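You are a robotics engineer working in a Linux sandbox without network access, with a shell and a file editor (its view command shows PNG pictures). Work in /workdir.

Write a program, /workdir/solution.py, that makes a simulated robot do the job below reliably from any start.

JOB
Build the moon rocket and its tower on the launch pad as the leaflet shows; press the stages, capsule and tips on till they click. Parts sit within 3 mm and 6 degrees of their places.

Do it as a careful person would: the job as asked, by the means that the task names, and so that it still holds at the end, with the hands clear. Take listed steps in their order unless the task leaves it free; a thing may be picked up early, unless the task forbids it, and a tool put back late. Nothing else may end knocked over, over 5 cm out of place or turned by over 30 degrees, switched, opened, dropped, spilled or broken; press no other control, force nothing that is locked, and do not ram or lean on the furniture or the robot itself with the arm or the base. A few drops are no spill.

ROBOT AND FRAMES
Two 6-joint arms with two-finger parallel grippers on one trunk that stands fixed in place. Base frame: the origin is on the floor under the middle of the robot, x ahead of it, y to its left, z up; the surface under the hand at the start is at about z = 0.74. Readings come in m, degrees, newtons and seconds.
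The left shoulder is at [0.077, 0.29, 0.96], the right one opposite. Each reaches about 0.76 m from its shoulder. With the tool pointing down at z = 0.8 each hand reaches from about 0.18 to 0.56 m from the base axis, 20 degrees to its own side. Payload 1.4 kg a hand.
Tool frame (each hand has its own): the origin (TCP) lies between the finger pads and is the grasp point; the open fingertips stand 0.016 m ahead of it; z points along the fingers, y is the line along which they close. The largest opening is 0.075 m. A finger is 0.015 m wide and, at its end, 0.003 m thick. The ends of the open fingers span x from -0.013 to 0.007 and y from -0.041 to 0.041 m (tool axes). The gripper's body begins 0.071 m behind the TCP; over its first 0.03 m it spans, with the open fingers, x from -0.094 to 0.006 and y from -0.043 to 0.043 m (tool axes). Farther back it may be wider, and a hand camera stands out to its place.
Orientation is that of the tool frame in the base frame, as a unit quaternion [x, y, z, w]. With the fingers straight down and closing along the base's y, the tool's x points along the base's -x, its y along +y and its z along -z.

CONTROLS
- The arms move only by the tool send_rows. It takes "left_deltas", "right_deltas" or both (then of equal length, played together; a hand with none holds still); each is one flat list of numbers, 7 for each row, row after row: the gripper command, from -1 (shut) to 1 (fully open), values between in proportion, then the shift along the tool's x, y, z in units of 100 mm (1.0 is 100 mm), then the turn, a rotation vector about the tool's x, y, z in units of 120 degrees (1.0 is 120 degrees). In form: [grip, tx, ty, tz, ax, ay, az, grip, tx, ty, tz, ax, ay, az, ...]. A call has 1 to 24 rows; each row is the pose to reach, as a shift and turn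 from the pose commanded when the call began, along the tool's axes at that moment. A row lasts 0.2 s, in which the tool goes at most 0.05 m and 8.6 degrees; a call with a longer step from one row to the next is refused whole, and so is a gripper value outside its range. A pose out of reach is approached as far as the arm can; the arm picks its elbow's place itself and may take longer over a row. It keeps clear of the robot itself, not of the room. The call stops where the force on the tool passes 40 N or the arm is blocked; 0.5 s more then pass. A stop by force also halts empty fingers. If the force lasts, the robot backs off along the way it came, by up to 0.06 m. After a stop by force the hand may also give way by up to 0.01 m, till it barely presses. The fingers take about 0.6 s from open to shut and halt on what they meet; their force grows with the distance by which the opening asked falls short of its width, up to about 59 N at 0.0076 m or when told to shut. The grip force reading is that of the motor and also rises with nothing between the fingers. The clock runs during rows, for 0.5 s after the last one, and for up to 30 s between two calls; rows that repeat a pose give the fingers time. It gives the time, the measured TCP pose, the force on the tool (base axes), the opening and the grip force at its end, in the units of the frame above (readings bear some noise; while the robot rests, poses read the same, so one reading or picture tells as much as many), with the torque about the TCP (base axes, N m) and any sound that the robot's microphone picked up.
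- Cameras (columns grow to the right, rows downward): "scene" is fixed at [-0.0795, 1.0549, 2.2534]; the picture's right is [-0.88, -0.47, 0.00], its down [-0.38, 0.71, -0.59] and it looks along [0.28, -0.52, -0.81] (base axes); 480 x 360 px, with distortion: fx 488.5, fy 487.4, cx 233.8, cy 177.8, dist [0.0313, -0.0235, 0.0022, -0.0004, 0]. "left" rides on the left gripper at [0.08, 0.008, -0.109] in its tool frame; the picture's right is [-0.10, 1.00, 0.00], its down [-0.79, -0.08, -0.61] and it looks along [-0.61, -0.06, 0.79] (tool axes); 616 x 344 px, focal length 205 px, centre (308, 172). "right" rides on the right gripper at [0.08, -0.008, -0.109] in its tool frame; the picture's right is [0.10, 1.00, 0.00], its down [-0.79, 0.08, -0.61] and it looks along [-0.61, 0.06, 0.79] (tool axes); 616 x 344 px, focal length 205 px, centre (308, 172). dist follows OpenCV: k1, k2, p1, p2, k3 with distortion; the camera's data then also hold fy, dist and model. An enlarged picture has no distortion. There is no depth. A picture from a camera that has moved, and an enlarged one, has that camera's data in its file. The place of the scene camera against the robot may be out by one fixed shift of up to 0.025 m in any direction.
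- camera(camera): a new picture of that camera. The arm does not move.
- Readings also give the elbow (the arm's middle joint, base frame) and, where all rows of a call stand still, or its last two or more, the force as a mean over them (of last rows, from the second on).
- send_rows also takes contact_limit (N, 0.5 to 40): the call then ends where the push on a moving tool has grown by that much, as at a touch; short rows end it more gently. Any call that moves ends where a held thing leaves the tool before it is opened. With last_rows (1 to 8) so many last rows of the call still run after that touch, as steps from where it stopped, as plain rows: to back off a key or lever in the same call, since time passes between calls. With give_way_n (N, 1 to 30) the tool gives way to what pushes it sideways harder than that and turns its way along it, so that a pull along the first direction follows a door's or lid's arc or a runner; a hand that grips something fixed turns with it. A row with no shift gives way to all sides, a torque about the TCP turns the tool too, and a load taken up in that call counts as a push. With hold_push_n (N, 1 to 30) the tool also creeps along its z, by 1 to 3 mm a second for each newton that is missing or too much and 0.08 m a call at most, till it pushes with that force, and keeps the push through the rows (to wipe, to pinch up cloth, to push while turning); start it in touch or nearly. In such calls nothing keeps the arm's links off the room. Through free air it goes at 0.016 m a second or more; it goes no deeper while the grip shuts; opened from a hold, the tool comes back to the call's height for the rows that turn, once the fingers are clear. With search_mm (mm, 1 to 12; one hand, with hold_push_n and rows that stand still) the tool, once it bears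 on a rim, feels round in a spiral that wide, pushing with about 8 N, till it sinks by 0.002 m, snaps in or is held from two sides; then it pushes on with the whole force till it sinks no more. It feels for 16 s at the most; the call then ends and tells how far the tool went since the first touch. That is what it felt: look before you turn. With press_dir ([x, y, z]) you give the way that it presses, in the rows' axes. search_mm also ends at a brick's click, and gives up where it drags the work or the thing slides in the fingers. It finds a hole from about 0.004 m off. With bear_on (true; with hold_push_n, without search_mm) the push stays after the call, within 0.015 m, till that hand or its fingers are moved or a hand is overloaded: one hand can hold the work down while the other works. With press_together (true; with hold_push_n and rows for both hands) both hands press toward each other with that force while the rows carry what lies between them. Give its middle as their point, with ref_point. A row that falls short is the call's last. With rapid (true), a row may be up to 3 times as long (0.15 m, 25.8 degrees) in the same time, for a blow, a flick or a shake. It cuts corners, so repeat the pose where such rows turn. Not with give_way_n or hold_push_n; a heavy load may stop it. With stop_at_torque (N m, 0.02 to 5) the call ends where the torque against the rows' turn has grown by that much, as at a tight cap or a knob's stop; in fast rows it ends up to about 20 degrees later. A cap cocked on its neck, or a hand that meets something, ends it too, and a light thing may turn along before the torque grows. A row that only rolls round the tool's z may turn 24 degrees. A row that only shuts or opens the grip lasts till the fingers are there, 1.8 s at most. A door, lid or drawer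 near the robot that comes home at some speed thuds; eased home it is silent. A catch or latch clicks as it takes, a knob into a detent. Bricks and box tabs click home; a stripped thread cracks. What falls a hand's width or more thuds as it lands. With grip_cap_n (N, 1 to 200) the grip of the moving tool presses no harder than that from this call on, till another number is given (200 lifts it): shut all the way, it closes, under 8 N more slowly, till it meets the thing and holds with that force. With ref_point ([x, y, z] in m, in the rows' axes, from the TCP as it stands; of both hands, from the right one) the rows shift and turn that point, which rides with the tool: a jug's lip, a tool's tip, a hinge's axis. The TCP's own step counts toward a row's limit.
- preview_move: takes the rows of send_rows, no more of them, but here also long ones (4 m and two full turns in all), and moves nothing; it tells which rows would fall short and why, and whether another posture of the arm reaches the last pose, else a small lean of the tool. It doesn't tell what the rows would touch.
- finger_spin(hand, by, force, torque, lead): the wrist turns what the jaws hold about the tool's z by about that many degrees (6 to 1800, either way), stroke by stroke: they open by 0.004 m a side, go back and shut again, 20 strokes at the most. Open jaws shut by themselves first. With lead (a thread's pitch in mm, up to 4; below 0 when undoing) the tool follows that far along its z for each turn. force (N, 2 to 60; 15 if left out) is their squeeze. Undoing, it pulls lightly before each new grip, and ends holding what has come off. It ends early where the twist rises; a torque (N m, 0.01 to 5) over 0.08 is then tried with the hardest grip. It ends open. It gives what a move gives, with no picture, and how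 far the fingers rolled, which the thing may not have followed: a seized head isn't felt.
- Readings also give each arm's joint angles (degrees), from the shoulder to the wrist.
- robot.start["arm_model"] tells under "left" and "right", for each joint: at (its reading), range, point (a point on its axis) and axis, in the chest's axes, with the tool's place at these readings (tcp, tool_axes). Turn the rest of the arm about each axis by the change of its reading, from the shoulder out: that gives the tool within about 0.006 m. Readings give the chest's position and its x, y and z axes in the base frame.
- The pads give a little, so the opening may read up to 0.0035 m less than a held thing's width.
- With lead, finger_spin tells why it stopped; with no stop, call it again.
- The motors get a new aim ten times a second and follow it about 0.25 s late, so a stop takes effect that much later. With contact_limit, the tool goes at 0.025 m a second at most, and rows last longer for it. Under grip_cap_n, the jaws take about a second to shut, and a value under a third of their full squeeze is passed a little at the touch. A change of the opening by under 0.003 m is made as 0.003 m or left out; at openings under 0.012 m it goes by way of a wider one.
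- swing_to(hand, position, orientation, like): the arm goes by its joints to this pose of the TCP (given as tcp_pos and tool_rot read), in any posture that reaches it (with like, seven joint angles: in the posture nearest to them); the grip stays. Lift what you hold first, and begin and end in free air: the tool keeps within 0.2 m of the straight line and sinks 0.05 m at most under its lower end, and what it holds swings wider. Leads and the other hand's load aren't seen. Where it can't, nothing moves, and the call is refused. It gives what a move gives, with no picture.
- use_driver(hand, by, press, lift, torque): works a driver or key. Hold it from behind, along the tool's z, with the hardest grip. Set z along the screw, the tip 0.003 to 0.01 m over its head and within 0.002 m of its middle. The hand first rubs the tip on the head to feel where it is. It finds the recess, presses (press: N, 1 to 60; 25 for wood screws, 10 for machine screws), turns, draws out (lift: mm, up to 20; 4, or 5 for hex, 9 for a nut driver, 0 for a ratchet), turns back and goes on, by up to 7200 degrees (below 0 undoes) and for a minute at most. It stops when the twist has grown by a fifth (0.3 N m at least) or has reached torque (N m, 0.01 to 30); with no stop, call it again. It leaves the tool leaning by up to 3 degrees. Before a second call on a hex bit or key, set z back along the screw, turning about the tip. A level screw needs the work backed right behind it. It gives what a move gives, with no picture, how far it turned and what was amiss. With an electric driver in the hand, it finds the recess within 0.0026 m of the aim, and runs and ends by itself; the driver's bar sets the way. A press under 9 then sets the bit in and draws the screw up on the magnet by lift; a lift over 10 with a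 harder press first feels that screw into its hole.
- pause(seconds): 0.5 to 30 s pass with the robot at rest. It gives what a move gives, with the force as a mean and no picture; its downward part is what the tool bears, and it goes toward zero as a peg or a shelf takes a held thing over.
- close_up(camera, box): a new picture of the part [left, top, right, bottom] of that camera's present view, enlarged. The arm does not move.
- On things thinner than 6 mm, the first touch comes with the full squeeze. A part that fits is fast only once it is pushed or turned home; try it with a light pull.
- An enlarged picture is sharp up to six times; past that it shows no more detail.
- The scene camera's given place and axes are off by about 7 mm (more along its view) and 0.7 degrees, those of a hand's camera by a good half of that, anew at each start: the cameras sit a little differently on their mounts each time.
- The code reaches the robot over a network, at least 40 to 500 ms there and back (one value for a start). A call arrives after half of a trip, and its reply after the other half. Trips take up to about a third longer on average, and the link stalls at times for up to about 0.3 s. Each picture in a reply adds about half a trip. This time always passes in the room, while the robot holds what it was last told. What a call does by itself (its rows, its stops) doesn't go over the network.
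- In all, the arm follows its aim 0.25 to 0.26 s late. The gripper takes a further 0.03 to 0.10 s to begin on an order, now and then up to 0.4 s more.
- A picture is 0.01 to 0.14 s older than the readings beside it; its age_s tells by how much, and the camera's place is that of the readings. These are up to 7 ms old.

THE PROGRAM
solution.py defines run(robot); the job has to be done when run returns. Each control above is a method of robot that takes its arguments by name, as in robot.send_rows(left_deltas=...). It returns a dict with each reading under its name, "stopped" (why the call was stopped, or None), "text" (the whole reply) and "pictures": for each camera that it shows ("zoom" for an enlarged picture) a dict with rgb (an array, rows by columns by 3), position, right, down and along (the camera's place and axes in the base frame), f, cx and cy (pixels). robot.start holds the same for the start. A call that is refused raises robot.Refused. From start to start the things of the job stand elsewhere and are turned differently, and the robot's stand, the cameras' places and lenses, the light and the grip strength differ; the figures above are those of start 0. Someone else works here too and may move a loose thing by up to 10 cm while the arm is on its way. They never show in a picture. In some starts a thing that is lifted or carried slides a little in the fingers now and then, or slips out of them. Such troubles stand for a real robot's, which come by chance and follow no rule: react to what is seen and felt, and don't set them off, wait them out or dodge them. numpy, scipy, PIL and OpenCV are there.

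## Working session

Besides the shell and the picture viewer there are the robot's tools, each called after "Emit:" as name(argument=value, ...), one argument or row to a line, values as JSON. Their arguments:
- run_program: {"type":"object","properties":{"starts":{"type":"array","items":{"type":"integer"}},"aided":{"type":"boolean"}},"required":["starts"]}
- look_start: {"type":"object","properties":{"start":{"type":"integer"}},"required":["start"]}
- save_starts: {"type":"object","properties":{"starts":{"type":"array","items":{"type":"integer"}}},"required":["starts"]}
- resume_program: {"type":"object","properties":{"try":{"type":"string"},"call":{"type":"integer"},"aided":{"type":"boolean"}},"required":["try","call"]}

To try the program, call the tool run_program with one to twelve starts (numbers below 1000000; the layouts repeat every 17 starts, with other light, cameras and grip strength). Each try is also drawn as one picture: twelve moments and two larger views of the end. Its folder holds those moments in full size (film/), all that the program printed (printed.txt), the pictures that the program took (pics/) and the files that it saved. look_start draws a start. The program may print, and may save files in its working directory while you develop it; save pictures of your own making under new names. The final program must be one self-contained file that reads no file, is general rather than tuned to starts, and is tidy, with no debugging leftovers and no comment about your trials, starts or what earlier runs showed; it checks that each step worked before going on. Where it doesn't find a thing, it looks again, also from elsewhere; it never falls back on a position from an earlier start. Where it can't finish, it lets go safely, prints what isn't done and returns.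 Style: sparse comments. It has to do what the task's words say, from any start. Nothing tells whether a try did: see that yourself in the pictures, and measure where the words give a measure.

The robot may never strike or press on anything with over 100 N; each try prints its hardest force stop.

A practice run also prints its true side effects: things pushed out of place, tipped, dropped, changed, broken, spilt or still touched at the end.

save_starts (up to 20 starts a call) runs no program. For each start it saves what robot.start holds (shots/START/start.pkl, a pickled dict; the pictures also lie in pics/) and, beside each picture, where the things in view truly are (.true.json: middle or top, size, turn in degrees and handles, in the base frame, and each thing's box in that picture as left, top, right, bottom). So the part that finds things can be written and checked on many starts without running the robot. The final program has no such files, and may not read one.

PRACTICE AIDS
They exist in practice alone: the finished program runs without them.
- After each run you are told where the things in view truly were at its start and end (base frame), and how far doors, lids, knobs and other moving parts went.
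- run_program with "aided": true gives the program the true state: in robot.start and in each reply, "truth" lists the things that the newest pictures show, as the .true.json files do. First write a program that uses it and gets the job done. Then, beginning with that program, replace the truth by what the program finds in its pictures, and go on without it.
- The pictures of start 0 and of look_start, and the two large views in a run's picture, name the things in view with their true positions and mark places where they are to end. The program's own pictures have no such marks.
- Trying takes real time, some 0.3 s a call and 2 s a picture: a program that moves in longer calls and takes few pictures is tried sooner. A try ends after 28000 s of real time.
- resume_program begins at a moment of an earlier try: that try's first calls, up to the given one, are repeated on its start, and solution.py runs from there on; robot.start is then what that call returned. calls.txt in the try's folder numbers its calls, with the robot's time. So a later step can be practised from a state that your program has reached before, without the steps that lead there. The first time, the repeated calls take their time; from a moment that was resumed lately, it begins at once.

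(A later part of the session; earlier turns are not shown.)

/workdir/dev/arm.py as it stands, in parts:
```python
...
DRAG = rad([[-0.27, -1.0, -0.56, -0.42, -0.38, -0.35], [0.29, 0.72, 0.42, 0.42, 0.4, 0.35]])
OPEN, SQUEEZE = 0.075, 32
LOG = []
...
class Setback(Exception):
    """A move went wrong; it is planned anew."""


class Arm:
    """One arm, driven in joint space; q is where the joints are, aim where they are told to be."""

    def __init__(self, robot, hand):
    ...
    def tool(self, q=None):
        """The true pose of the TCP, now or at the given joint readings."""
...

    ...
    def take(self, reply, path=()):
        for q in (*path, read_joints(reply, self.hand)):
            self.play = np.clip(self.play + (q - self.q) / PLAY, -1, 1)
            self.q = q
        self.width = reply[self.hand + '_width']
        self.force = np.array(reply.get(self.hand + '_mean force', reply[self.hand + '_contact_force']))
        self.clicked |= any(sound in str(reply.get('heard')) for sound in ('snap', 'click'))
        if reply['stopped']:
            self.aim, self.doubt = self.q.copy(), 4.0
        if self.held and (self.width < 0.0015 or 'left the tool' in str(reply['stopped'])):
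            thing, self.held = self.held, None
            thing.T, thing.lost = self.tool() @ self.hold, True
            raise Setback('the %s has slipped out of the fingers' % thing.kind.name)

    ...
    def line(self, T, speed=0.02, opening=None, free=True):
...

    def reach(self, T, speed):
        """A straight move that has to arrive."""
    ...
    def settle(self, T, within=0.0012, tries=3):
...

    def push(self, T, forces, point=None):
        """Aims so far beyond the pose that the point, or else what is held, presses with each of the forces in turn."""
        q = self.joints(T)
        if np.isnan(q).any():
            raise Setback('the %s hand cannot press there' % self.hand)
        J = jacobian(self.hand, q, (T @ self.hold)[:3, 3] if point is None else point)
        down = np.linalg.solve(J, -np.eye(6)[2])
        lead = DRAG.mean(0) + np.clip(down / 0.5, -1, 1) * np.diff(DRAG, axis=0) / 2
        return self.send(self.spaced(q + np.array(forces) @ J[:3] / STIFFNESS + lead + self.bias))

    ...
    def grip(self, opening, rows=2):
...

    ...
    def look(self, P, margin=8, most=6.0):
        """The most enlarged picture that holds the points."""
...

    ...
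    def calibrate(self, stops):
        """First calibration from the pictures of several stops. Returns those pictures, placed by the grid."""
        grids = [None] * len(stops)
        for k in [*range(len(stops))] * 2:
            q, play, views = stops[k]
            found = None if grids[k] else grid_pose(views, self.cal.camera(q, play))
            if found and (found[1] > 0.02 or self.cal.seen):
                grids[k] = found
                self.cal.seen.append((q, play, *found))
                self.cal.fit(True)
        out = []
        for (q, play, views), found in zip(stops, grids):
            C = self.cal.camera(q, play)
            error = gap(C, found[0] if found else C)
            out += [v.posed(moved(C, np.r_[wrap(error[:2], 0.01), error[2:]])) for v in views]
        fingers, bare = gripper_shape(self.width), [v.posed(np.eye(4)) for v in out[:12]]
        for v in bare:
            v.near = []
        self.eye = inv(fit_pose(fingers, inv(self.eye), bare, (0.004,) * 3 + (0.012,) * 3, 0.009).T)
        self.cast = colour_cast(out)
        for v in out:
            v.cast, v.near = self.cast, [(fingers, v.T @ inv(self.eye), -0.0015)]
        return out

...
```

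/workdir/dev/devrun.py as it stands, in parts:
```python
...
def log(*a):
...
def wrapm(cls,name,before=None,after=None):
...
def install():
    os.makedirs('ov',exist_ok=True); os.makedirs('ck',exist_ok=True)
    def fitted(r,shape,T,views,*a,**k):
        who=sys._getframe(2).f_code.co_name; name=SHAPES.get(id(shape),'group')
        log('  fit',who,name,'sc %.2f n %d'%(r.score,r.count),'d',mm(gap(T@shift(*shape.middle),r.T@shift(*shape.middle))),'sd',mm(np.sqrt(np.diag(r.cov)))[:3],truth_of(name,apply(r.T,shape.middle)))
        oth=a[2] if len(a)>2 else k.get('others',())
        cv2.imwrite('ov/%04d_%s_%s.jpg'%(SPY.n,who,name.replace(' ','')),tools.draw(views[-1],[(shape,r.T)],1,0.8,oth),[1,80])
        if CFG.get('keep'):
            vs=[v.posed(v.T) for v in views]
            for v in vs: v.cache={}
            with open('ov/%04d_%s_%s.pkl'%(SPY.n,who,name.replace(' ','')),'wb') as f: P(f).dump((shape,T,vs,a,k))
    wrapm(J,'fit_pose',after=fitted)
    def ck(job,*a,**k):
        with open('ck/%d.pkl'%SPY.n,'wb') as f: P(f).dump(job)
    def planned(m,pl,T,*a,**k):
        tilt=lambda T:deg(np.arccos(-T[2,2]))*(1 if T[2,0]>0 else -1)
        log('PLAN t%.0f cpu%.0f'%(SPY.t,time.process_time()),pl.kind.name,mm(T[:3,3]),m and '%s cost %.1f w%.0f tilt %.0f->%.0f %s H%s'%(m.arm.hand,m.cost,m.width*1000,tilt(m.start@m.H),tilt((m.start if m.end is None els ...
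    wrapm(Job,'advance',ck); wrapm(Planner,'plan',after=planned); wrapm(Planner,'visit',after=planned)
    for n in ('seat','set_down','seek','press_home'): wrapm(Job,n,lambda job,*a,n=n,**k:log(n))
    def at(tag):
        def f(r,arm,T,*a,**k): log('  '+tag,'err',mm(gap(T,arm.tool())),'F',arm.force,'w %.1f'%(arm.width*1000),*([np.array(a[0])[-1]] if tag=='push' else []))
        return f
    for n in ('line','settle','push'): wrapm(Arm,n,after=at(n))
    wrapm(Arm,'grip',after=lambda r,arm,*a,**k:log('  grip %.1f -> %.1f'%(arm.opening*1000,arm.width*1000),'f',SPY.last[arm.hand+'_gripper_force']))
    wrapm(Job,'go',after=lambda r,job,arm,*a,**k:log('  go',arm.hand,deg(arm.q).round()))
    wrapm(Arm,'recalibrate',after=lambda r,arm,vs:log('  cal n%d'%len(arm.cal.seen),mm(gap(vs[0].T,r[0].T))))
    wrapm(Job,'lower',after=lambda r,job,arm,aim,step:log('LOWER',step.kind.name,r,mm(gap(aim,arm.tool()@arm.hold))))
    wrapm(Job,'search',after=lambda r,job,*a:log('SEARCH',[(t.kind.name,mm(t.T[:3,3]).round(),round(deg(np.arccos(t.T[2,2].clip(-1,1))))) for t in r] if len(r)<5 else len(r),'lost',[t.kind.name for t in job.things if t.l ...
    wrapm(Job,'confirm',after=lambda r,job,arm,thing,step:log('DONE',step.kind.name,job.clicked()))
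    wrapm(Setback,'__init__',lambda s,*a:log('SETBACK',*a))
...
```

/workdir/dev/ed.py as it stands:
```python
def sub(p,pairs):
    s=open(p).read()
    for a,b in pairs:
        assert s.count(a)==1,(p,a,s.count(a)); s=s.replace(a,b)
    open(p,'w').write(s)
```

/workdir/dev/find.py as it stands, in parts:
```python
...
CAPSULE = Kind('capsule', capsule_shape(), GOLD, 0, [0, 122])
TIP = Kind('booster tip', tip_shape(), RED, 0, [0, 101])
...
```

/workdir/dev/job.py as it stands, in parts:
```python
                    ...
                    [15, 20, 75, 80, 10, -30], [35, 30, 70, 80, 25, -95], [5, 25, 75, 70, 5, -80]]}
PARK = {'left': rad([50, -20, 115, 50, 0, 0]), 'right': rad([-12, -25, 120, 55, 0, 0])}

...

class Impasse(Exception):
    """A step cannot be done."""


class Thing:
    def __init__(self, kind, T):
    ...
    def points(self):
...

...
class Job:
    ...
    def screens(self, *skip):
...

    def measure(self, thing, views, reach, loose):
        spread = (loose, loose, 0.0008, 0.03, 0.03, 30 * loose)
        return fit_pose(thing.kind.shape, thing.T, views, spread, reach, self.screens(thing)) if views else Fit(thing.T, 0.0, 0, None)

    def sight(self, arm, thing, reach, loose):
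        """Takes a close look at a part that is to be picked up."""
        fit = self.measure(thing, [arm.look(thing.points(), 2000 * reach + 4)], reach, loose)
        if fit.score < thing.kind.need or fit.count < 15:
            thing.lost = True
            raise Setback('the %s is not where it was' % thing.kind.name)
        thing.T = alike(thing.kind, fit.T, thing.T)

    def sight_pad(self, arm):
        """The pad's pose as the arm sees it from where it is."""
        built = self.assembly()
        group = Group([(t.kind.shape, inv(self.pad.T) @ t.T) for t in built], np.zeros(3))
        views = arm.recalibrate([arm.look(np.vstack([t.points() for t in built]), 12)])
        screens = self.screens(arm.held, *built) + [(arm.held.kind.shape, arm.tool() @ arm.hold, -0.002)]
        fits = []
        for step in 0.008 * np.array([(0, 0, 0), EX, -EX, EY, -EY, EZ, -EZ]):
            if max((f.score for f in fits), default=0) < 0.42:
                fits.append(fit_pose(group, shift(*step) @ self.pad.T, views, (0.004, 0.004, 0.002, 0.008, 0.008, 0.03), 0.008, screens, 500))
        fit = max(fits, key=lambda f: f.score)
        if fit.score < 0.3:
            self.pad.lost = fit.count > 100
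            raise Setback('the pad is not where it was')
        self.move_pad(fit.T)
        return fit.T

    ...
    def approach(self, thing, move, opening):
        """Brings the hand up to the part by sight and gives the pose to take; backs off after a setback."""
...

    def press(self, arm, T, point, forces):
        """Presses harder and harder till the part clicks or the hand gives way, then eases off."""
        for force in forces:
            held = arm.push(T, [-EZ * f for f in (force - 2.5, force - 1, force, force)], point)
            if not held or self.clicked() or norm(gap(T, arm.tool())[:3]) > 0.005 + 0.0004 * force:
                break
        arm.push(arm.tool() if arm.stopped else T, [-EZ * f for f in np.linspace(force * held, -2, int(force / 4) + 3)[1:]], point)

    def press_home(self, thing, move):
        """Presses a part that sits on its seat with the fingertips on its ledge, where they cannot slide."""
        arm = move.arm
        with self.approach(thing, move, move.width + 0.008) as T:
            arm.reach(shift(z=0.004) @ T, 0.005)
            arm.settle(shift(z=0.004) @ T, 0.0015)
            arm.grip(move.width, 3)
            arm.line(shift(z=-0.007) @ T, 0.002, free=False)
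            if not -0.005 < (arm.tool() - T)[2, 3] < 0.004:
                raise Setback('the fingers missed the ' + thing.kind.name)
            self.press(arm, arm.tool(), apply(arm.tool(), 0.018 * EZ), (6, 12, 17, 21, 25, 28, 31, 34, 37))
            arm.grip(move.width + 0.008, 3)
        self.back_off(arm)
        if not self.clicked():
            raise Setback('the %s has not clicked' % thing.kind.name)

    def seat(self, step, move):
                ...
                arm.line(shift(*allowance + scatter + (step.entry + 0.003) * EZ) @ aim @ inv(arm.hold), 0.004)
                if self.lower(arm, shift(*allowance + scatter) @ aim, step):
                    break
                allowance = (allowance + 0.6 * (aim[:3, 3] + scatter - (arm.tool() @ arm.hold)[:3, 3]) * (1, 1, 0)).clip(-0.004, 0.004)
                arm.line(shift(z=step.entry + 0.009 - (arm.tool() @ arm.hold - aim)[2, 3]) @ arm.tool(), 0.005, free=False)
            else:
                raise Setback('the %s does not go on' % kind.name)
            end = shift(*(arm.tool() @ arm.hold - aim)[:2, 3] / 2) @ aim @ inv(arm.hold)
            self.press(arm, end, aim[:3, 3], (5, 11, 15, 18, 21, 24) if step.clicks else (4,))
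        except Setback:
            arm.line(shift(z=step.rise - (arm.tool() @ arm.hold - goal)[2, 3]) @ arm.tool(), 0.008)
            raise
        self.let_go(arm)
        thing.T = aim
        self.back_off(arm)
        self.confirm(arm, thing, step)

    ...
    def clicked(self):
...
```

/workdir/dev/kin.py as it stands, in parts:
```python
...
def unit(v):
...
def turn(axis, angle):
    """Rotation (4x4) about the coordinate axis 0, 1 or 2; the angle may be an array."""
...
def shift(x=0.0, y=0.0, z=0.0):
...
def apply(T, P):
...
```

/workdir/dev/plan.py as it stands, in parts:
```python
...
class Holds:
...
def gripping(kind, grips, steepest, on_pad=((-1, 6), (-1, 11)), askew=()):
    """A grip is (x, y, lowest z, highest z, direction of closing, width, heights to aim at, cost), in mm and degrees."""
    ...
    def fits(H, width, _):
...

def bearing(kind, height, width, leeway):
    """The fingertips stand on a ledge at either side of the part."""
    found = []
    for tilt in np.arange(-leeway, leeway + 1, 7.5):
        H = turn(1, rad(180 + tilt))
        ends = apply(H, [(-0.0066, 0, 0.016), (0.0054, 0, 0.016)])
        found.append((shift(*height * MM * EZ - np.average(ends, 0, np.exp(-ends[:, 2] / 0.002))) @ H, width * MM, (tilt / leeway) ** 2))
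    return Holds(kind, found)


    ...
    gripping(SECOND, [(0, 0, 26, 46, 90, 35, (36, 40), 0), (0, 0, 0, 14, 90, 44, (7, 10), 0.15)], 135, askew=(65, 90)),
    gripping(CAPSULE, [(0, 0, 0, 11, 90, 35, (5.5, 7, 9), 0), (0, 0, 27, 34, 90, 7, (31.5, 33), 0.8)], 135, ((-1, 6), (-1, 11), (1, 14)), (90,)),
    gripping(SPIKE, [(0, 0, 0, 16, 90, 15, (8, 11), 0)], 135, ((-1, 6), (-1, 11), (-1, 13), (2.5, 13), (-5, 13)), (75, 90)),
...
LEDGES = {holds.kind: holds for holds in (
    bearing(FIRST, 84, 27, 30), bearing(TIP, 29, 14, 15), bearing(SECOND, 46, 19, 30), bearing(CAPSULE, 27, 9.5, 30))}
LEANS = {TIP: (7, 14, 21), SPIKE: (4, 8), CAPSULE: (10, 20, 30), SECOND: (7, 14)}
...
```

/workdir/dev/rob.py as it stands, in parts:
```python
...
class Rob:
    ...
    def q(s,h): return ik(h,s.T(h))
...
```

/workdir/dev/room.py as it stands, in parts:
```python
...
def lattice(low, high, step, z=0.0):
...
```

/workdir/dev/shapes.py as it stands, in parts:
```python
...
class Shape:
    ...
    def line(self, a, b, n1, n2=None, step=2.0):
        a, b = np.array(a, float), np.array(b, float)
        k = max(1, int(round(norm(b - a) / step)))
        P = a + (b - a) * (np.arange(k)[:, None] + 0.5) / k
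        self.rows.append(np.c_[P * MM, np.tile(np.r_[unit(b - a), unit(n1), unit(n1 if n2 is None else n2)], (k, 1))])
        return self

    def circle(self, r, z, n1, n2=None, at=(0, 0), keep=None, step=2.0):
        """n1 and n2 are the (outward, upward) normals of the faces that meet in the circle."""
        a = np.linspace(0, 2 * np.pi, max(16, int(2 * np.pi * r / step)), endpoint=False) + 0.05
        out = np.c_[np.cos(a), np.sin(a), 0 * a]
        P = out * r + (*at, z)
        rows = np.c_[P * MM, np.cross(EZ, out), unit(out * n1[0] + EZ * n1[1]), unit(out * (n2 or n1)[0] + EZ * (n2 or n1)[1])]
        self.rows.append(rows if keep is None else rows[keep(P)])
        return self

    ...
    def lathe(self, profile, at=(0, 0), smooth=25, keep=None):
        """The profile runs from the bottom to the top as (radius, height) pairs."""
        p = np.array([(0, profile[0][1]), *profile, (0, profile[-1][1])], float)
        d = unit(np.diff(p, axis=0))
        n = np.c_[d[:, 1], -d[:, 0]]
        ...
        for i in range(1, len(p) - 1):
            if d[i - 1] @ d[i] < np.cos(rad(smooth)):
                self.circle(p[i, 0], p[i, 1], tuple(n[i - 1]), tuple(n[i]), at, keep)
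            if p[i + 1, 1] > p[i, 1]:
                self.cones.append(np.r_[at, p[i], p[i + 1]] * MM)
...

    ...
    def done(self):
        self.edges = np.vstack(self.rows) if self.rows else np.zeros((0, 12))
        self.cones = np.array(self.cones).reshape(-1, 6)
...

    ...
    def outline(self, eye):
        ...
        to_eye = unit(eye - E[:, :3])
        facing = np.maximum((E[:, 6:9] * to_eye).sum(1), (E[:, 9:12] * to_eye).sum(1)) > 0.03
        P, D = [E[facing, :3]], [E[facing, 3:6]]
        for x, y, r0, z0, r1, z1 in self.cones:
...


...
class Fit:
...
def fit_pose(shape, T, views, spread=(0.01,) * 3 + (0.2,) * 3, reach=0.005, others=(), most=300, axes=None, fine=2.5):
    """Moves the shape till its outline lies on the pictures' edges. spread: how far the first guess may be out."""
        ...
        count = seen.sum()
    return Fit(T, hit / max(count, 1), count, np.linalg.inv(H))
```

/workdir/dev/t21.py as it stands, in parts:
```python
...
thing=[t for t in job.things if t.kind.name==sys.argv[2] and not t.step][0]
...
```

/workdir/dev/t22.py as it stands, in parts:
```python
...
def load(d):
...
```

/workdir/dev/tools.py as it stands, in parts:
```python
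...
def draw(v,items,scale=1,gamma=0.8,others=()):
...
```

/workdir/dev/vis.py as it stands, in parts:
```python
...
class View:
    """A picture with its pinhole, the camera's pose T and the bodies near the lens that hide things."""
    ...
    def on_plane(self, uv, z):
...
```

```bash
cd /workdir/dev; mkdir -p old3; cp *.py old3/; python3 - <<'E'
from ed import sub
sub('shapes.py',[
("np.tile(np.r_[unit(b - a), unit(n1), unit(n1 if n2 is None else n2)], (k, 1))])","np.tile(np.r_[unit(b - a), unit(n1), unit(n1 if n2 is None else n2), 0], (k, 1))])"),
('''at=(0, 0), keep=None, step=2.0):
        """n1 and n2 are the (outward, upward) normals of the faces that meet in the circle."""
        a = np.linspace(0, 2 * np.pi, max(16, int(2 * np.pi * r / step)), endpoint=False) + 0.05''',
'''at=(0, 0), keep=None, faint=False):
        """n1 and n2 are the (outward, upward) normals of the faces that meet in it; a faint one shows only as a contour."""
        a = np.linspace(0, 2 * np.pi, max(16, int(np.pi * r)), endpoint=False) + 0.05'''),
("unit(out * (n2 or n1)[0] + EZ * (n2 or n1)[1])]","unit(out * (n2 or n1)[0] + EZ * (n2 or n1)[1]), 0 * a + faint]"),
('''            if d[i - 1] @ d[i] < np.cos(rad(smooth)):
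                self.circle(p[i, 0], p[i, 1], tuple(n[i - 1]), tuple(n[i]), at, keep)
''','''            self.circle(*p[i], tuple(n[i - 1]), tuple(n[i]), at, keep, d[i - 1] @ d[i] > np.cos(rad(smooth)))
'''),
("np.zeros((0, 12))","np.zeros((0, 13))"),
('''        facing = np.maximum((E[:, 6:9] * to_eye).sum(1), (E[:, 9:12] * to_eye).sum(1)) > 0.03
''','''        one, two = (E[:, 6:9] * to_eye).sum(1), (E[:, 9:12] * to_eye).sum(1)
        facing = np.where(E[:, 12], one * two < 0, np.maximum(one, two) > 0.03)
'''),
('''    return Fit(T, hit / max(count, 1), count, np.linalg.inv(H))''','''    return Fit(T, hit / max(count, 1), count, np.linalg.inv(H))


def fit_round(shape, T, enough, steps, *args):
    """The best fit from the pose and, as long as none scores enough, from shifted ones."""
    best = fit_pose(shape, T, *args)
    for step in steps:
        if best.score < enough:
            best = max(best, fit_pose(shape, shift(*step) @ T, *args), key=lambda fit: fit.score)
    return best'''),
])
E
grep -n "step=" parts.py; cat > t24.py <<'E'
import devrun
from devrun import *
import glob
fs=sorted(glob.glob('../runs/033_start35/pics/*zoom.json'),key=lambda f:int(os.path.basename(f).split('_')[0]))
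for k,f in enumerate([fs[-1],fs[-4],fs[-5],fs[-13]]):
    j=json.load(open(f)); j['rgb']=cv2.imread(f[:-4]+'png')[:,:,::-1]
    C=np.eye(4); C[:3,:3]=np.array([j['right'],j['down'],j['along']]).T; C[:3,3]=j['position']
    v=View(j,C,np.zeros(2)); v.near=[]
    red=(v.rgb[...,0]>2.0*v.rgb[...,1])
    p=v.on_plane(np.array([v.w/2,v.h/2]),0.91)-0.0175*EZ
    best=max((fit_pose(TIP.shape,shift(*p+(x,y,z)),[v],(0.004,0.004,0.006,0.1,0.1,0.01),0.004) for x in (-0.003,0,0.003) for y in (-0.003,0,0.003) for z in (-0.008,0,0.008)),key=lambda f:f.score)
    print('%.2f'%best.score,best.count)
    cv2.imwrite('/tmp/o%d.png'%k,tools.draw(v,[(TIP.shape,best.T)],1,0.8,()))
E
python3 t24.py; cd ..; python3 mont.py pics/a.png 2 1 /tmp/o[0-3].png
```

```text
33:            s.line((x, y * 21.9, 18), (x, y * 21.9, 48), y * EY).line((x, y * 21.9, 48), (x, y * 19, 48), EZ, step=0.6)
34:        s.line((-2.25, y * 21.9, 18), (2.25, y * 21.9, 18), y * EY, step=1)
43:            s.line((2 * x, -18.5, z), (2 * x, -13.1, z), x * EX, n, step=1)
104:                s.line(a, b, EX, step=1.5 if a[2] > -5 else 3)
0.82 57.6062331572482
0.87 61.25088502742368
0.90 58.44459513053201
0.89 58.37431054639504
```

View /workdir/pics/a.png

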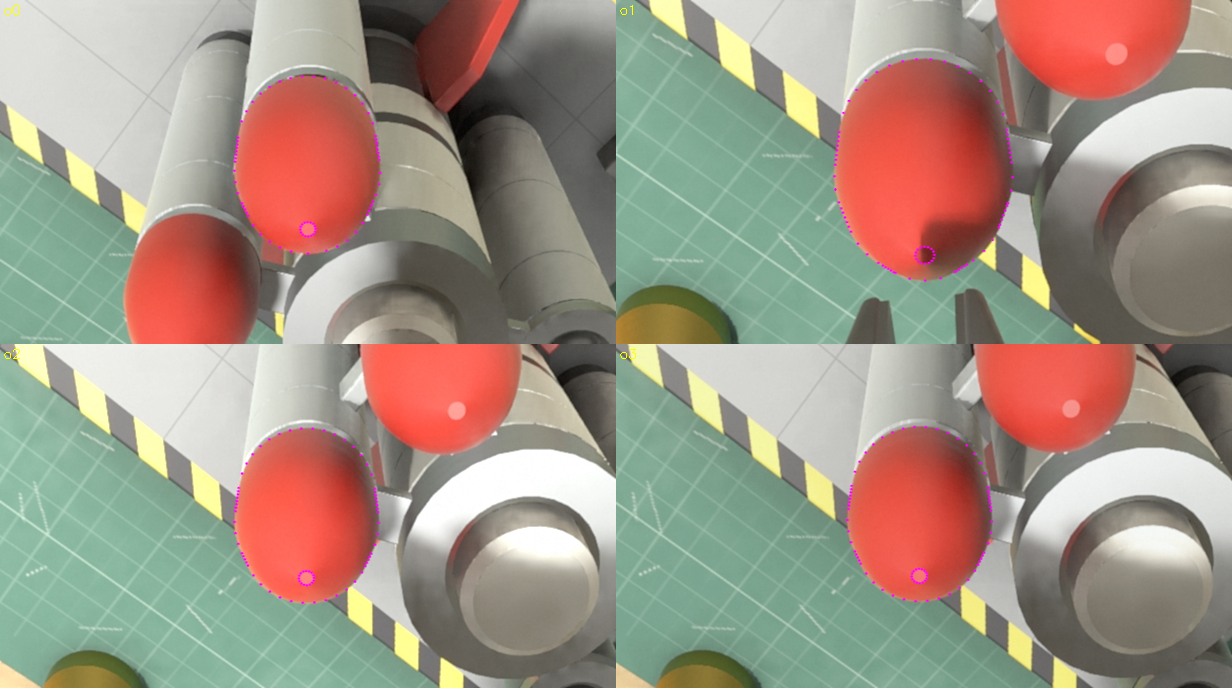

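```bash
cd /workdir/dev; python3 - <<'E'
from ed import sub
sub('arm.py',[
("OPEN, SQUEEZE = 0.075, 32","OPEN, SQUEEZE = 0.075, 24"),
('''    """A move went wrong; it is planned anew."""
''','''    """A move went wrong; it is planned anew."""


class Impasse(Exception):
    """The job cannot be finished."""
'''),
('''        if reply['stopped']:
            self.aim, self.doubt = self.q.copy(), 4.0
''','''        if reply['stopped']:
            self.aim, self.doubt = self.q.copy(), 4.0
        if 'crash' in str(reply.get('heard')):
            raise Impasse('something has broken')
'''),
("def push(self, T, forces, point=None):","def push(self, T, forces, point=None, opening=None):"),
("+ lead + self.bias))","+ lead + self.bias), opening)"),
("        self.eye = inv(fit_pose(fingers, inv(self.eye), bare, (0.004,) * 3 + (0.012,) * 3, 0.009).T)\n",
"""        steps = sorted(apply(inv(self.eye), lattice((-0.01, -0.008), (0.011, 0.009), 0.004).reshape(-1, 3)) - inv(self.eye)[:3, 3], key=norm)
        self.eye = inv(fit_round(fingers, inv(self.eye), 0.68, steps, bare, (0.004,) * 3 + (0.012,) * 3, 0.005).T)
"""),
])
sub('plan.py',[
('''def bearing(kind, height, width, leeway):
    """The fingertips stand on a ledge at either side of the part."""
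    found = []
    for tilt in np.arange(-leeway, leeway + 1, 7.5):
        H = turn(1, rad(180 + tilt))
''','''def bearing(kind, height, width, most_tilt, most_lean=0):
    """The fingertips stand on a ledge at either side of the part."""
    found = []
    for tilt, lean in product(*(np.arange(-most, most + 1, 7.5) for most in (most_tilt, most_lean))):
        H = turn(0, rad(lean)) @ turn(1, rad(180 + tilt))
'''),
("width * MM, (tilt / leeway) ** 2))","width * MM, 0.6 * (tilt / most_tilt) ** 2))"),
("bearing(TIP, 29, 14, 15)","bearing(TIP, 32, 8, 7.5, 22.5)"),
("gripping(CAPSULE, [(0, 0, 0, 11, 90, 35, (5.5, 7, 9), 0), (0, 0, 27, 34, 90, 7, (31.5, 33), 0.8)], 135,","gripping(CAPSULE, [(0, 0, 0, 11, 90, 35, (5.5, 7, 9), 0)], 135,"),
])
sub('job.py',[
('''class Impasse(Exception):
    """A step cannot be done."""


''',''),
('''        fit = self.measure(thing, [arm.look(thing.points(), 2000 * reach + 4)], reach, loose)
''','''        fit = self.measure(thing, [arm.look(thing.points(), 2000 * reach + 4)], reach, loose, reach * AROUND[:4])
'''),
('''    def measure(self, thing, views, reach, loose):
        spread = (loose, loose, 0.0008, 0.03, 0.03, 30 * loose)
        return fit_pose(thing.kind.shape, thing.T, views, spread, reach, self.screens(thing)) if views else Fit(thing.T, 0.0, 0, None)
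''','''    def measure(self, thing, views, reach, loose, steps=()):
        if not views:
            return Fit(thing.T, 0.0, 0, None)
        spread = (loose, loose, 0.0008, 0.03, 0.03, 30 * loose)
        return fit_round(thing.kind.shape, thing.T, thing.kind.need + 0.1, steps, views, spread, reach, self.screens(thing))
'''),
('''        fits = []
        for step in 0.008 * np.array([(0, 0, 0), EX, -EX, EY, -EY, EZ, -EZ]):
            if max((f.score for f in fits), default=0) < 0.42:
                fits.append(fit_pose(group, shift(*step) @ self.pad.T, views, (0.004, 0.004, 0.002, 0.008, 0.008, 0.03), 0.008, screens, 500))
        fit = max(fits, key=lambda f: f.score)
''','''        fit = fit_round(group, self.pad.T, 0.42, 0.008 * AROUND, views, (0.004, 0.004, 0.002, 0.008, 0.008, 0.03), 0.008, screens, 500)
'''),
("PARK = {","AROUND = np.array([EX, -EX, EY, -EY, EZ, -EZ])\nPARK = {"),
('''    def press(self, arm, T, point, forces):
        """Presses harder and harder till the part clicks or the hand gives way, then eases off."""
        for force in forces:
            held = arm.push(T, [-EZ * f for f in (force - 2.5, force - 1, force, force)], point)
            if not held or self.clicked() or norm(gap(T, arm.tool())[:3]) > 0.005 + 0.0004 * force:
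                break
        arm.push(arm.tool() if arm.stopped else T, [-EZ * f for f in np.linspace(force * held, -2, int(force / 4) + 3)[1:]], point)
''','''    def press(self, arm, T, point, forces, opening=None):
        """Presses harder and harder till the part clicks or the hand gives way, then eases off."""
        for force in forces:
            firm = arm.push(T, [-EZ * f for f in (force - 2.5, force - 1, force, force)], point)
            if not firm or self.clicked() or norm(gap(T, arm.tool())[:3]) > 0.004 + 0.00045 * force:
                break
        if firm and force > 5:
            firm = arm.push(T, [-EZ * f for f in np.linspace(force, 3, int(force / 4) + 2)[1:]], point)
        arm.push(T if firm else arm.tool(), [0 * EZ, 2 * EZ], point, opening)
'''),
('''        with self.approach(thing, move, move.width + 0.008) as T:
            arm.reach(shift(z=0.004) @ T, 0.005)
            arm.settle(shift(z=0.004) @ T, 0.0015)
            arm.grip(move.width, 3)
            arm.line(shift(z=-0.007) @ T, 0.002, free=False)
            if not -0.005 < (arm.tool() - T)[2, 3] < 0.004:
                raise Setback('the fingers missed the ' + thing.kind.name)
            self.press(arm, arm.tool(), apply(arm.tool(), 0.018 * EZ), (6, 12, 17, 21, 25, 28, 31, 34, 37))
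            arm.grip(move.width + 0.008, 3)
''','''        with self.approach(thing, move, move.width + 0.008) as T:
            arm.reach(shift(z=0.004) @ T, 0.005)
            arm.settle(shift(z=0.004) @ T, 0.0015)
            arm.grip(move.width, 3)
            arm.line(T, 0.002, free=False)
            self.press(arm, T, apply(T, 0.016 * EZ), (4, 10, 16, 20, 24, 27, 30, 33, 36), move.width + 0.006)
'''),
("(5, 11, 15, 18, 21, 24) if step.clicks else (4,)","(5, 10, 14) if step.clicks else (4,)"),
])
sub('devrun.py',[("    wrapm(J,'fit_pose',after=fitted)","    wrapm(J,'fit_pose',after=fitted); wrapm(J,'fit_round',after=lambda r,shape,T,enough,steps,*a:fitted(r,shape,T,*a,depth=3)); wrapm(A,'fit_round',after=lambda r,*a:log('EYE %.2f'%r.score))"),
("def fitted(r,shape,T,views,*a,**k):\n        who=sys._getframe(2)","def fitted(r,shape,T,views,*a,depth=2,**k):\n        who=sys._getframe(depth)")])
E
cat t21.py; sed -n 1,30p t4.py; ls t*.py
```

```text
import devrun
from devrun import *
job=U(open(sys.argv[1],'rb')).load()
print(job.room.low,[ (T[:3,3]) for s,T in job.room.leaflet])
for t in job.things: 
    if not t.step: print(t.kind.name,mm(t.T[:3,3]),round(deg(np.arccos(t.T[2,2].clip(-1,1)))))
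thing=[t for t in job.things if t.kind.name==sys.argv[2] and not t.step][0]
pl=job.planner(thing); h=pl.holds
c=pl.rate(thing.T@h.spins); print(np.isfinite(c).sum(), len(h.H))
T=(thing.T@h.spins)[:,None]@h.H; T=T.reshape(-1,4,4); W=np.tile(h.width,len(h.spins))
tilt=deg(np.arccos(-T[:,2,2]))*np.sign(T[:,2,0])
for arm in job.arms:
    q=arm.joints(T); ok=leeway(arm.hand,q)>rad(0)
    f=pl.spaces[None].hand(T[ok],W[ok]+0.004)
    print(arm.hand,ok.sum(),(f>0).sum())
    for k in np.argsort(-f)[:12]: print('  ',round(tilt[ok][k]),W[ok][k],'%.1f'%(f[k]*1000),deg(q[ok][k]).round(),'lim %.1f'%(1000*pl.spaces[arm].clearance(limb_points(arm,q[ok][k:k+1]),LIMB_RADII,floor=1)[0]))
from tools import *
from find import *
import json,glob
NAME={'launch pad':PAD,'tail unit':TAIL,'tail fin':FIN,'short booster pair':BOOSTER,'booster yoke':YOKE,'launch tower':TOWER,'first stage':FIRST,'red booster tip':TIP,'second stage':SECOND,'crew capsule':CAPSULE,'nose spike':SPIKE}
def truth(s,R):
    th=json.load(open(f'/workdir/shots/{s%17}/pics/000_scene.true.json'))['things']
    tw=[t for t in th if t['name']=='launch tower'][0]; A=shift(*(R.low+(0.2625,0.225)))@turn(2,-rad(tw['yaw']+90))@shift(-tw['centre'][0],-tw['centre'][1])
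    return [(NAME[t['name']],apply(A,t['centre']),t) for t in th]
if __name__=='__main__':
  for s in map(int,sys.argv[1:]):
    vs,R,cals,eyes=pickle.load(open(f'/tmp/rm{s}.pkl','rb')); R.leaflet=[]; R.find_leaflet(vs); tr=truth(s,R); t0=time.time()
    S=Search(R,vs,R.table[0],R.high+(0.1,0.14)); print(s,'%.1f'%(time.time()-t0))
    for k in KIT:
        t0=time.time(); fits=S.find(k); txt=''
        for f,p in fits:
            m=apply(f.T,k.shape.middle); d=min(norm(m-c) for kk,c,t in tr if kk is k)
            txt+=' | %s%.2f %.2f p%.1f t%3d'%('*' if d<0.012 else ' ',f.score,f.colour,p,deg(np.arccos(f.T[2,2])))
        print('%-13s'%k.name,txt,'%.1fs'%(time.time()-t0))
        if fits: S.known.append((k.shape,fits[0][0].T))
t1.py
t10.py
t11.py
t12.py
t13.py
t14.py
t15.py
t16.py
t17.py
t18.py
t19.py
t2.py
t20.py
t21.py
t22.py
t23.py
t24.py
t3.py
t4.py
t5.py
t6.py
t7.py
t8.py
t9.py
tools.py
```

```bash
cd /workdir/dev; ls /tmp/*.pkl | tr '\n' ' '; cat t20.py; cat t19.py | head -40
```

```text
/tmp/fd0.pkl /tmp/fd1.pkl /tmp/fd10.pkl /tmp/fd11.pkl /tmp/fd12.pkl /tmp/fd13.pkl /tmp/fd14.pkl /tmp/fd15.pkl /tmp/fd16.pkl /tmp/fd2.pkl /tmp/fd3.pkl /tmp/fd4.pkl /tmp/fd5.pkl /tmp/fd6.pkl /tmp/fd7.pkl /tmp/fd8.pkl /tmp/fd9.pkl /tmp/rm0.pkl /tmp/rm1.pkl /tmp/rm10.pkl /tmp/rm11.pkl /tmp/rm12.pkl /tmp/rm13.pkl /tmp/rm14.pkl /tmp/rm15.pkl /tmp/rm16.pkl /tmp/rm2.pkl /tmp/rm3.pkl /tmp/rm4.pkl /tmp/rm5.pkl /tmp/rm6.pkl /tmp/rm7.pkl /tmp/rm8.pkl /tmp/rm9.pkl /tmp/sv0.pkl /tmp/sv1.pkl /tmp/sv10.pkl /tmp/sv11.pkl /tmp/sv12.pkl /tmp/sv13.pkl /tmp/sv14.pkl /tmp/sv15.pkl /tmp/sv16.pkl /tmp/sv2.pkl /tmp/sv3.pkl /tmp/sv4.pkl /tmp/sv5.pkl /tmp/sv6.pkl /tmp/sv7.pkl /tmp/sv8.pkl /tmp/sv9.pkl from tools import *
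import glob
from arm import DRAG
print('DRAG',deg(DRAG))
for d in sorted(glob.glob('/workdir/runs/025_*')):
    L=pickle.load(open(d+'/log.pkl','rb'))
    for h in ('left','right'):
        R=[(g-s,a-q,n) for hh,s,g,a,q,free,n in L if hh==h and free]
        D=deg(np.array([r[0] for r in R])); E=deg(np.array([r[1] for r in R]))
        txt=''
        for j in range(6):
            for sg in (-1,1):
                m=(sg*D[:,j]>0.7)&(np.abs(D).max(1)<15)
                txt+=' %5.2f±%.2f'%(np.median(E[m,j]),E[m,j].std())
            txt+=' |'
        print(d[-7:],h[0],txt)
import devrun,json,sys,re,collections
from devrun import *
out=pickle.load(open('/workdir/runs/024_start2/prev.pkl','rb'))+[('left',q,t) for q,t in pickle.load(open('/workdir/runs/023_start2/prev.pkl','rb'))]
out.append(('left',rad([-63,33,117,0,-41,-52]),'short: row 6 body'))
R=[]
for h,q,t in out:
    m=re.search(r'short: row ([\d, ]+)',t); bad=bool(m and '6' in m.group(1) and 'body' in t)
    F=frames(h,q); T=F[-1]; cam=T@MOUNT[h]
    R.append((bad,deg(q),cam[:3,3],F[3][:3,3],F[4][:3,3],F[5][:3,3],h))
def rule(r): return (r[2][0]<0.197 and r[2][2]<0.9) or r[1][2]>140 or min(r[4][0],r[5][0])<0.19
print(sum(r[0] for r in R),sum(rule(r) for r in R if r[0]),sum(rule(r) for r in R if not r[0]),len(R))
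for r in R:
    if r[0] and not rule(r): print(r[6],r[1].round(),*[(p*1000).round() for p in r[2:6]])
```

```bash
cd /workdir/dev; grep -l "fd{" t*.py | xargs -I{} sh -c 'echo == {}; cat {}' | head -90; sed -n 1,214p kin.py | grep -n "def \|^[A-Z]" 
```

```text
== t3.py
from t5 import *
ims=[]
K={k.name:k for k in KIT}
for s in (0,5,15,6):
    vs,R0,cals,eyes=pickle.load(open(f'/tmp/rm{s}.pkl','rb')); R=Room(R0.low); R.find_leaflet(vs); R.find_cloth(vs); fd=pickle.load(open(f'/tmp/fd{s}.pkl','rb'))[0]
    items=[R.fixtures[0]]+[(FIN_STAND,T) for n,T in fd if n=='fin']+[(TOWER_STAND,T) for n,T in fd if n=='launch tower']+[(K[n].shape,T) for n,T in fd]
    for v in (vs[0+1],vs[12],vs[13],vs[9]):
        im=draw(v,items,1); o=v.paint(im.copy(),*R.fixtures[-1],(0,255,255),0); ims.append(cv2.addWeighted(im,.75,o,.25,0))
    print(R.fixtures[-1][0].low[:2]-R.high,R.fixtures[-1][0].high[:2]-R.high,[(T[:2,3]-R.low).round(4)*1000 for n,T in fd if n in('fin','launch tower')])
mont(ims,'../pics/a.png',4,0.75)
== t5.py
from t4 import *
def check(found,tr):
    A=np.eye(4)
    for rep in range(3):
        pairs=[(apply(f.T,k.shape.middle),min([c for kk,c,t in tr if kk is k],key=lambda c:norm(apply(A,c)-apply(f.T,k.shape.middle)))) for k,f in found]
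        a,b=(np.array(x) for x in zip(*pairs)); ok=norm(a-apply(A,b),axis=1)<(0.04,0.015,0.006)[rep]; a,b=a[ok],b[ok]
        za,zb=((x-x.mean(0))@[1,1j,0] for x in (a,b)); A=shift(*a.mean(0)[:2])@turn(2,np.angle((za*zb.conj()).sum()))@shift(*-b.mean(0)[:2])
    txt=''
    for k,f in found:
        m=apply(f.T,k.shape.middle); d,t=min([(norm(apply(A,c)-m),t) for kk,c,t in tr if kk is k],key=lambda x:x[0]); dt=deg(np.arccos(f.T[2,2]))-t['tilt']
        if d>0.003 or abs(dt)>4 or f.margin<0.1: txt+=' [%s m%.2f d%.0f tilt %.0f/%d]'%(k.name,f.margin,d*1000,t['tilt']+dt,t['tilt'])
    miss=list(KIT)
    for k,f in found: miss.remove(k)
    return txt+' MISSING %s'%[k.name for k in miss]*bool(miss),A
if __name__=='__main__':
  for s in map(int,sys.argv[1:]):
    vs,R,cals,eyes=pickle.load(open(f'/tmp/rm{s}.pkl','rb')); R.leaflet=[]; R.find_leaflet(vs); tr=truth(s,R); t0=time.time()
    found=Search(R,vs,(0,-1),(1,1)).find(KIT); txt,A=check(found,tr)
    print(s,'%.0fs'%(time.time()-t0),txt,flush=True)
    pickle.dump(([(k.name,f.T) for k,f in found],R,cals,eyes),open(f'/tmp/fd{s}.pkl','wb'))
== t6.py
from tools import *
from plan import *
PARK={'left':rad([50,-20,115,50,0,0]),'right':rad([-12,-25,120,55,0,0])}
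K={k.name:k for k in KIT}
def arm_body(arm,q):
    s=Shape(); oct=np.vstack([np.eye(3),-np.eye(3),unit(list(product((-1,1),repeat=3)))])
    for P,r in ((hand_points(arm.tool(q),OPEN),HAND[:,3]),(limb_points(arm,q),LIMB_RADII)):
        s.solid((P[:,None]+r[:,None,None]*oct).reshape(-1,3)/MM)
    return s.done(),np.eye(4)
class A(Arm):
    def __init__(s,h,cal,eye): s.hand=h; s.cal=cal; s.eye=eye; s.q=PARK[h]; s.play=np.zeros(6); s.opening=s.width=0.05; s.held=None
SEATS=[(TAIL,shift(),.045,0)]+[(FIN,turn(2,a)@shift(y=.036),.045,0) for a in (0,np.pi)]+[(BOOSTER,shift(x),.06,0) for x in (-.036,.036)]+[(FIRST,shift(z=.038),.115,.3),(YOKE,shift(z=.122),.045,0)]+[(TIP,shift(x*MM,y*MM,.126),.05,.3) for x,y in PINS]+[(SECOND,shift(z=.136),.045,.3),(CAPSULE,shift(z=.182),.04,.3),(SPIKE,shift(z=.209),.035,0),(TOWER,shift(.078,.05),.04,0)]
if __name__=='__main__':
  print({k.name:len(h.H) for k,h in HOLDS.items()},len(HAND))
  for s in map(int,sys.argv[1:]):
    f,R0,cals,eyes=pickle.load(open(f'/tmp/fd{s}.pkl','rb')); R=Room(R0.low); R.leaflet=R0.leaflet; R.fixtures+=R0.fixtures[2:]
    arms=[A(h,cals[h],eyes[h]) for h in BASE]; th=[[K[n],K[n].resting(T,R),False] for n,T in f]; pad=[T for k,T,_ in th if k is PAD][0]
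    R.fixtures+=[(FIN_STAND if k is FIN else TOWER_STAND,T) for k,T,_ in th if k in(FIN,TOWER)]
    txt='';t0=time.time()
    for kind,seat,rise,press in SEATS:
        t=min([t for t in th if t[0] is kind and not t[2]],key=lambda t:norm(t[1][:3,3]-pad[:3,3])); txt+=' '+kind.name[:3]+kind.name.split()[-1][:2]+':'
        for hop in range(5):
            bodies=[(k.shape,T) for k,T,_ in (u for u in th if u is not t)]+R.fixtures+R.leaflet
            sp={None:Space(R,bodies)}
            for a,b in zip(arms,arms[::-1]):
                robot=[(TRUNK,a.cal.base()),arm_body(b,PARK[b.hand])]; sp[a]=Space(R,bodies+robot); sp[a,'robot']=Space(R,robot)
            m=Planner(arms,kind,sp).plan(t[1],pad@seat,rise,press)
            if m is None: txt+='FAIL%s'%(t[1][:2,3]); break
            a=m.arm; T0,T1=m.start@m.H,m.end@m.H
            tilt=lambda T:deg(np.arccos(-T[2,2]))*(1 if T[2,0]>0 else -1)
            a.held=None; a.opening=a.width=m.width+0.01; ok=Space(R,bodies+[(kind.shape,t[1])]).route(a,a.joints(T0@shift(z=-BACK))) is not None
            a.q=a.joints(shift(z=LIFT)@T0@shift(z=-.03)); a.held=type('X',(),{'kind':kind}); a.hold=inv(m.H); a.opening=a.width=m.width
            ok2=sp[a].route(a,a.joints(shift(z=rise)@T1 if m.rest is None else shift(z=LIFT)@T1@shift(z=-.03))) is not None; a.q=a.joints(T1@shift(z=-BACK))
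            txt+='%s%.1f(%d,%d|%.0f,%.0f)%s%s%s'%(a.hand[0].upper(),m.cost,tilt(T0),tilt(T1),*(1000*sp[None].hand(np.array([T0,T1]),m.width+.004)),'' if ok else '!in','' if ok2 else '!out','' if m.rest is None else 'u' if m.rest[2,2]>.99 else 'l')
            if m.rest is None: break
            t[1]=m.rest
        t[1],t[2]=pad@seat,True
    print(s,'%.0fs'%(time.time()-t0),' '.join(x for x in txt.split(' ') if 'FAIL' in x or '!' in x or ']' in x or x.count('(')>2 or any(c+d+'.' in x for c in 'LR' for d in '6789')),'hops',txt.count('('),flush=True)
== t7.py
from tools import *
from find import *
for s in range(17):
    f,R0,cals,eyes=pickle.load(open(f'/tmp/fd{s}.pkl','rb')); vs=pickle.load(open(f'/tmp/rm{s}.pkl','rb'))[0]
    R=Room(R0.low); R.leaflet=R0.leaflet; R.find_cloth(vs); pickle.dump((f,R,cals,eyes),open(f'/tmp/fd{s}.pkl','wb'))
== t8.py
from t6 import *
import plan
for s,name,xy in [(0,'booster tip',(.65,-.01)),(2,'capsule',(.35,-.19)),(5,'booster tip',(.56,-.26)),(6,'booster tip',(.21,-.09)),(12,'booster tip',(.64,-.04)),(12,'capsule',(.64,.11)),(13,'booster tip',(.71,-.16)),(13,'capsule',(.7,.02)),(13,'spike',(.7,-.11)),(14,'booster tip',(.65,-.02)),(15,'booster pair',(.57,.48)),(15,'spike',(.5,-.37))]:
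    f,R,cals,eyes=pickle.load(open(f'/tmp/fd{s}.pkl','rb'))
    arms=[A(h,cals[h],eyes[h]) for h in BASE]; kind=K[name]
    T=min([T for n,T in f if n==name],key=lambda T:norm(T[:2,3]-xy)); txt='%d %s %s dir %.0f low %.1f inset %.0f: '%(s,name,T[:3,3]*1000,deg(np.arctan2(T[1,2],T[0,2])),1000*apply(T,kind.shape.points)[:,2].min(),1000*R.inset(apply(T,kind.shape.middle)))
    oth=[(K[m].shape,U) for m,U in f if U is not T and m in('launch tower','launch pad','spike','capsule','second stage')]
    if not kind.fold and T[2,2]<0.99: T=frame_z(T[:3,2],-EZ,T[:3,3])
    for tag,b,rob in (('bare',[],0),('trunk',[],1),('fix',R.fixtures,0),('leaf',R.leaflet,0),('oth',oth,0)):
        S=Space(R,b); sp={None:S}
        for a in arms: sp[a]=S; sp[a,'robot']=Space(R,[(TRUNK,a.cal.base())]*rob)
        P=Planner(arms,kind,sp); c=P.rate(T@P.holds.spins)
6:EX, EY, EZ = np.eye(3)
7:MM = 0.001
10:def unit(v):
15:def rotv(v):
19:def logr(R):
23:def turn(axis, angle):
35:def pose(R=None, p=(0, 0, 0)):
42:def shift(x=0.0, y=0.0, z=0.0):
46:def inv(T):
51:def apply(T, P):
55:def twist(v):
59:def gap(A, B):
64:def moved(T, v):
68:def frame_z(z, x_hint, p):
74:def wrap(a, period=2 * np.pi):
78:UPPER, FORE, FORE_OFF, WRIST, TOOL, TOOL_OFF = 0.264, 0.245, 0.06, 0.0737, 0.1666, 0.044
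79:BASE = {'left': np.array([0.06, 0.3, 0.96]), 'right': np.array([0.06, -0.3, 0.96])}
80:SIDE = {'left': 1, 'right': -1}
81:Q_MIN, Q_MAX = rad([-148, -88, 16, -88, -88, -118]), rad([148, 118, 175, 88, 88, 118])
82:AXES = (2, 1, 1, 1, 0, 2)
83:LINKS = [shift(0.02), shift(z=UPPER), shift(-FORE_OFF, 0, FORE), shift(z=WRIST), shift(z=TOOL), shift(TOOL_OFF)]
86:def frames(hand, q):
96:def fk(hand, q):
100:def jacobian(hand, q, point=None):
107:def ik(hand, T):
126:def joint_room(q):
130:def read_joints(reply, hand):
140:LINK_MASS = np.array([0, 1.47, 0.98, 0.47, 0.4, 0.8])
141:PLAY = rad([0.19, 0.04, 0.04, 0.08, 0.06, 0.03])
142:MOUNT = {'left': twist([0.0796, 0.0087, -0.1102, -0.4963, -0.5476, 1.602]),
146:def leeway(hand, q):
154:def weight_torque(hand, q):
175:    def __init__(self, hand):
179:    def base(self):
182:    def mount(self):
185:    def bend(self, q, play=0):
188:    def camera(self, q, play=0):
191:    def slopes(self, q, play, C):
197:    def fit(self, first=False):xargs: sh: terminated by signal 13
```

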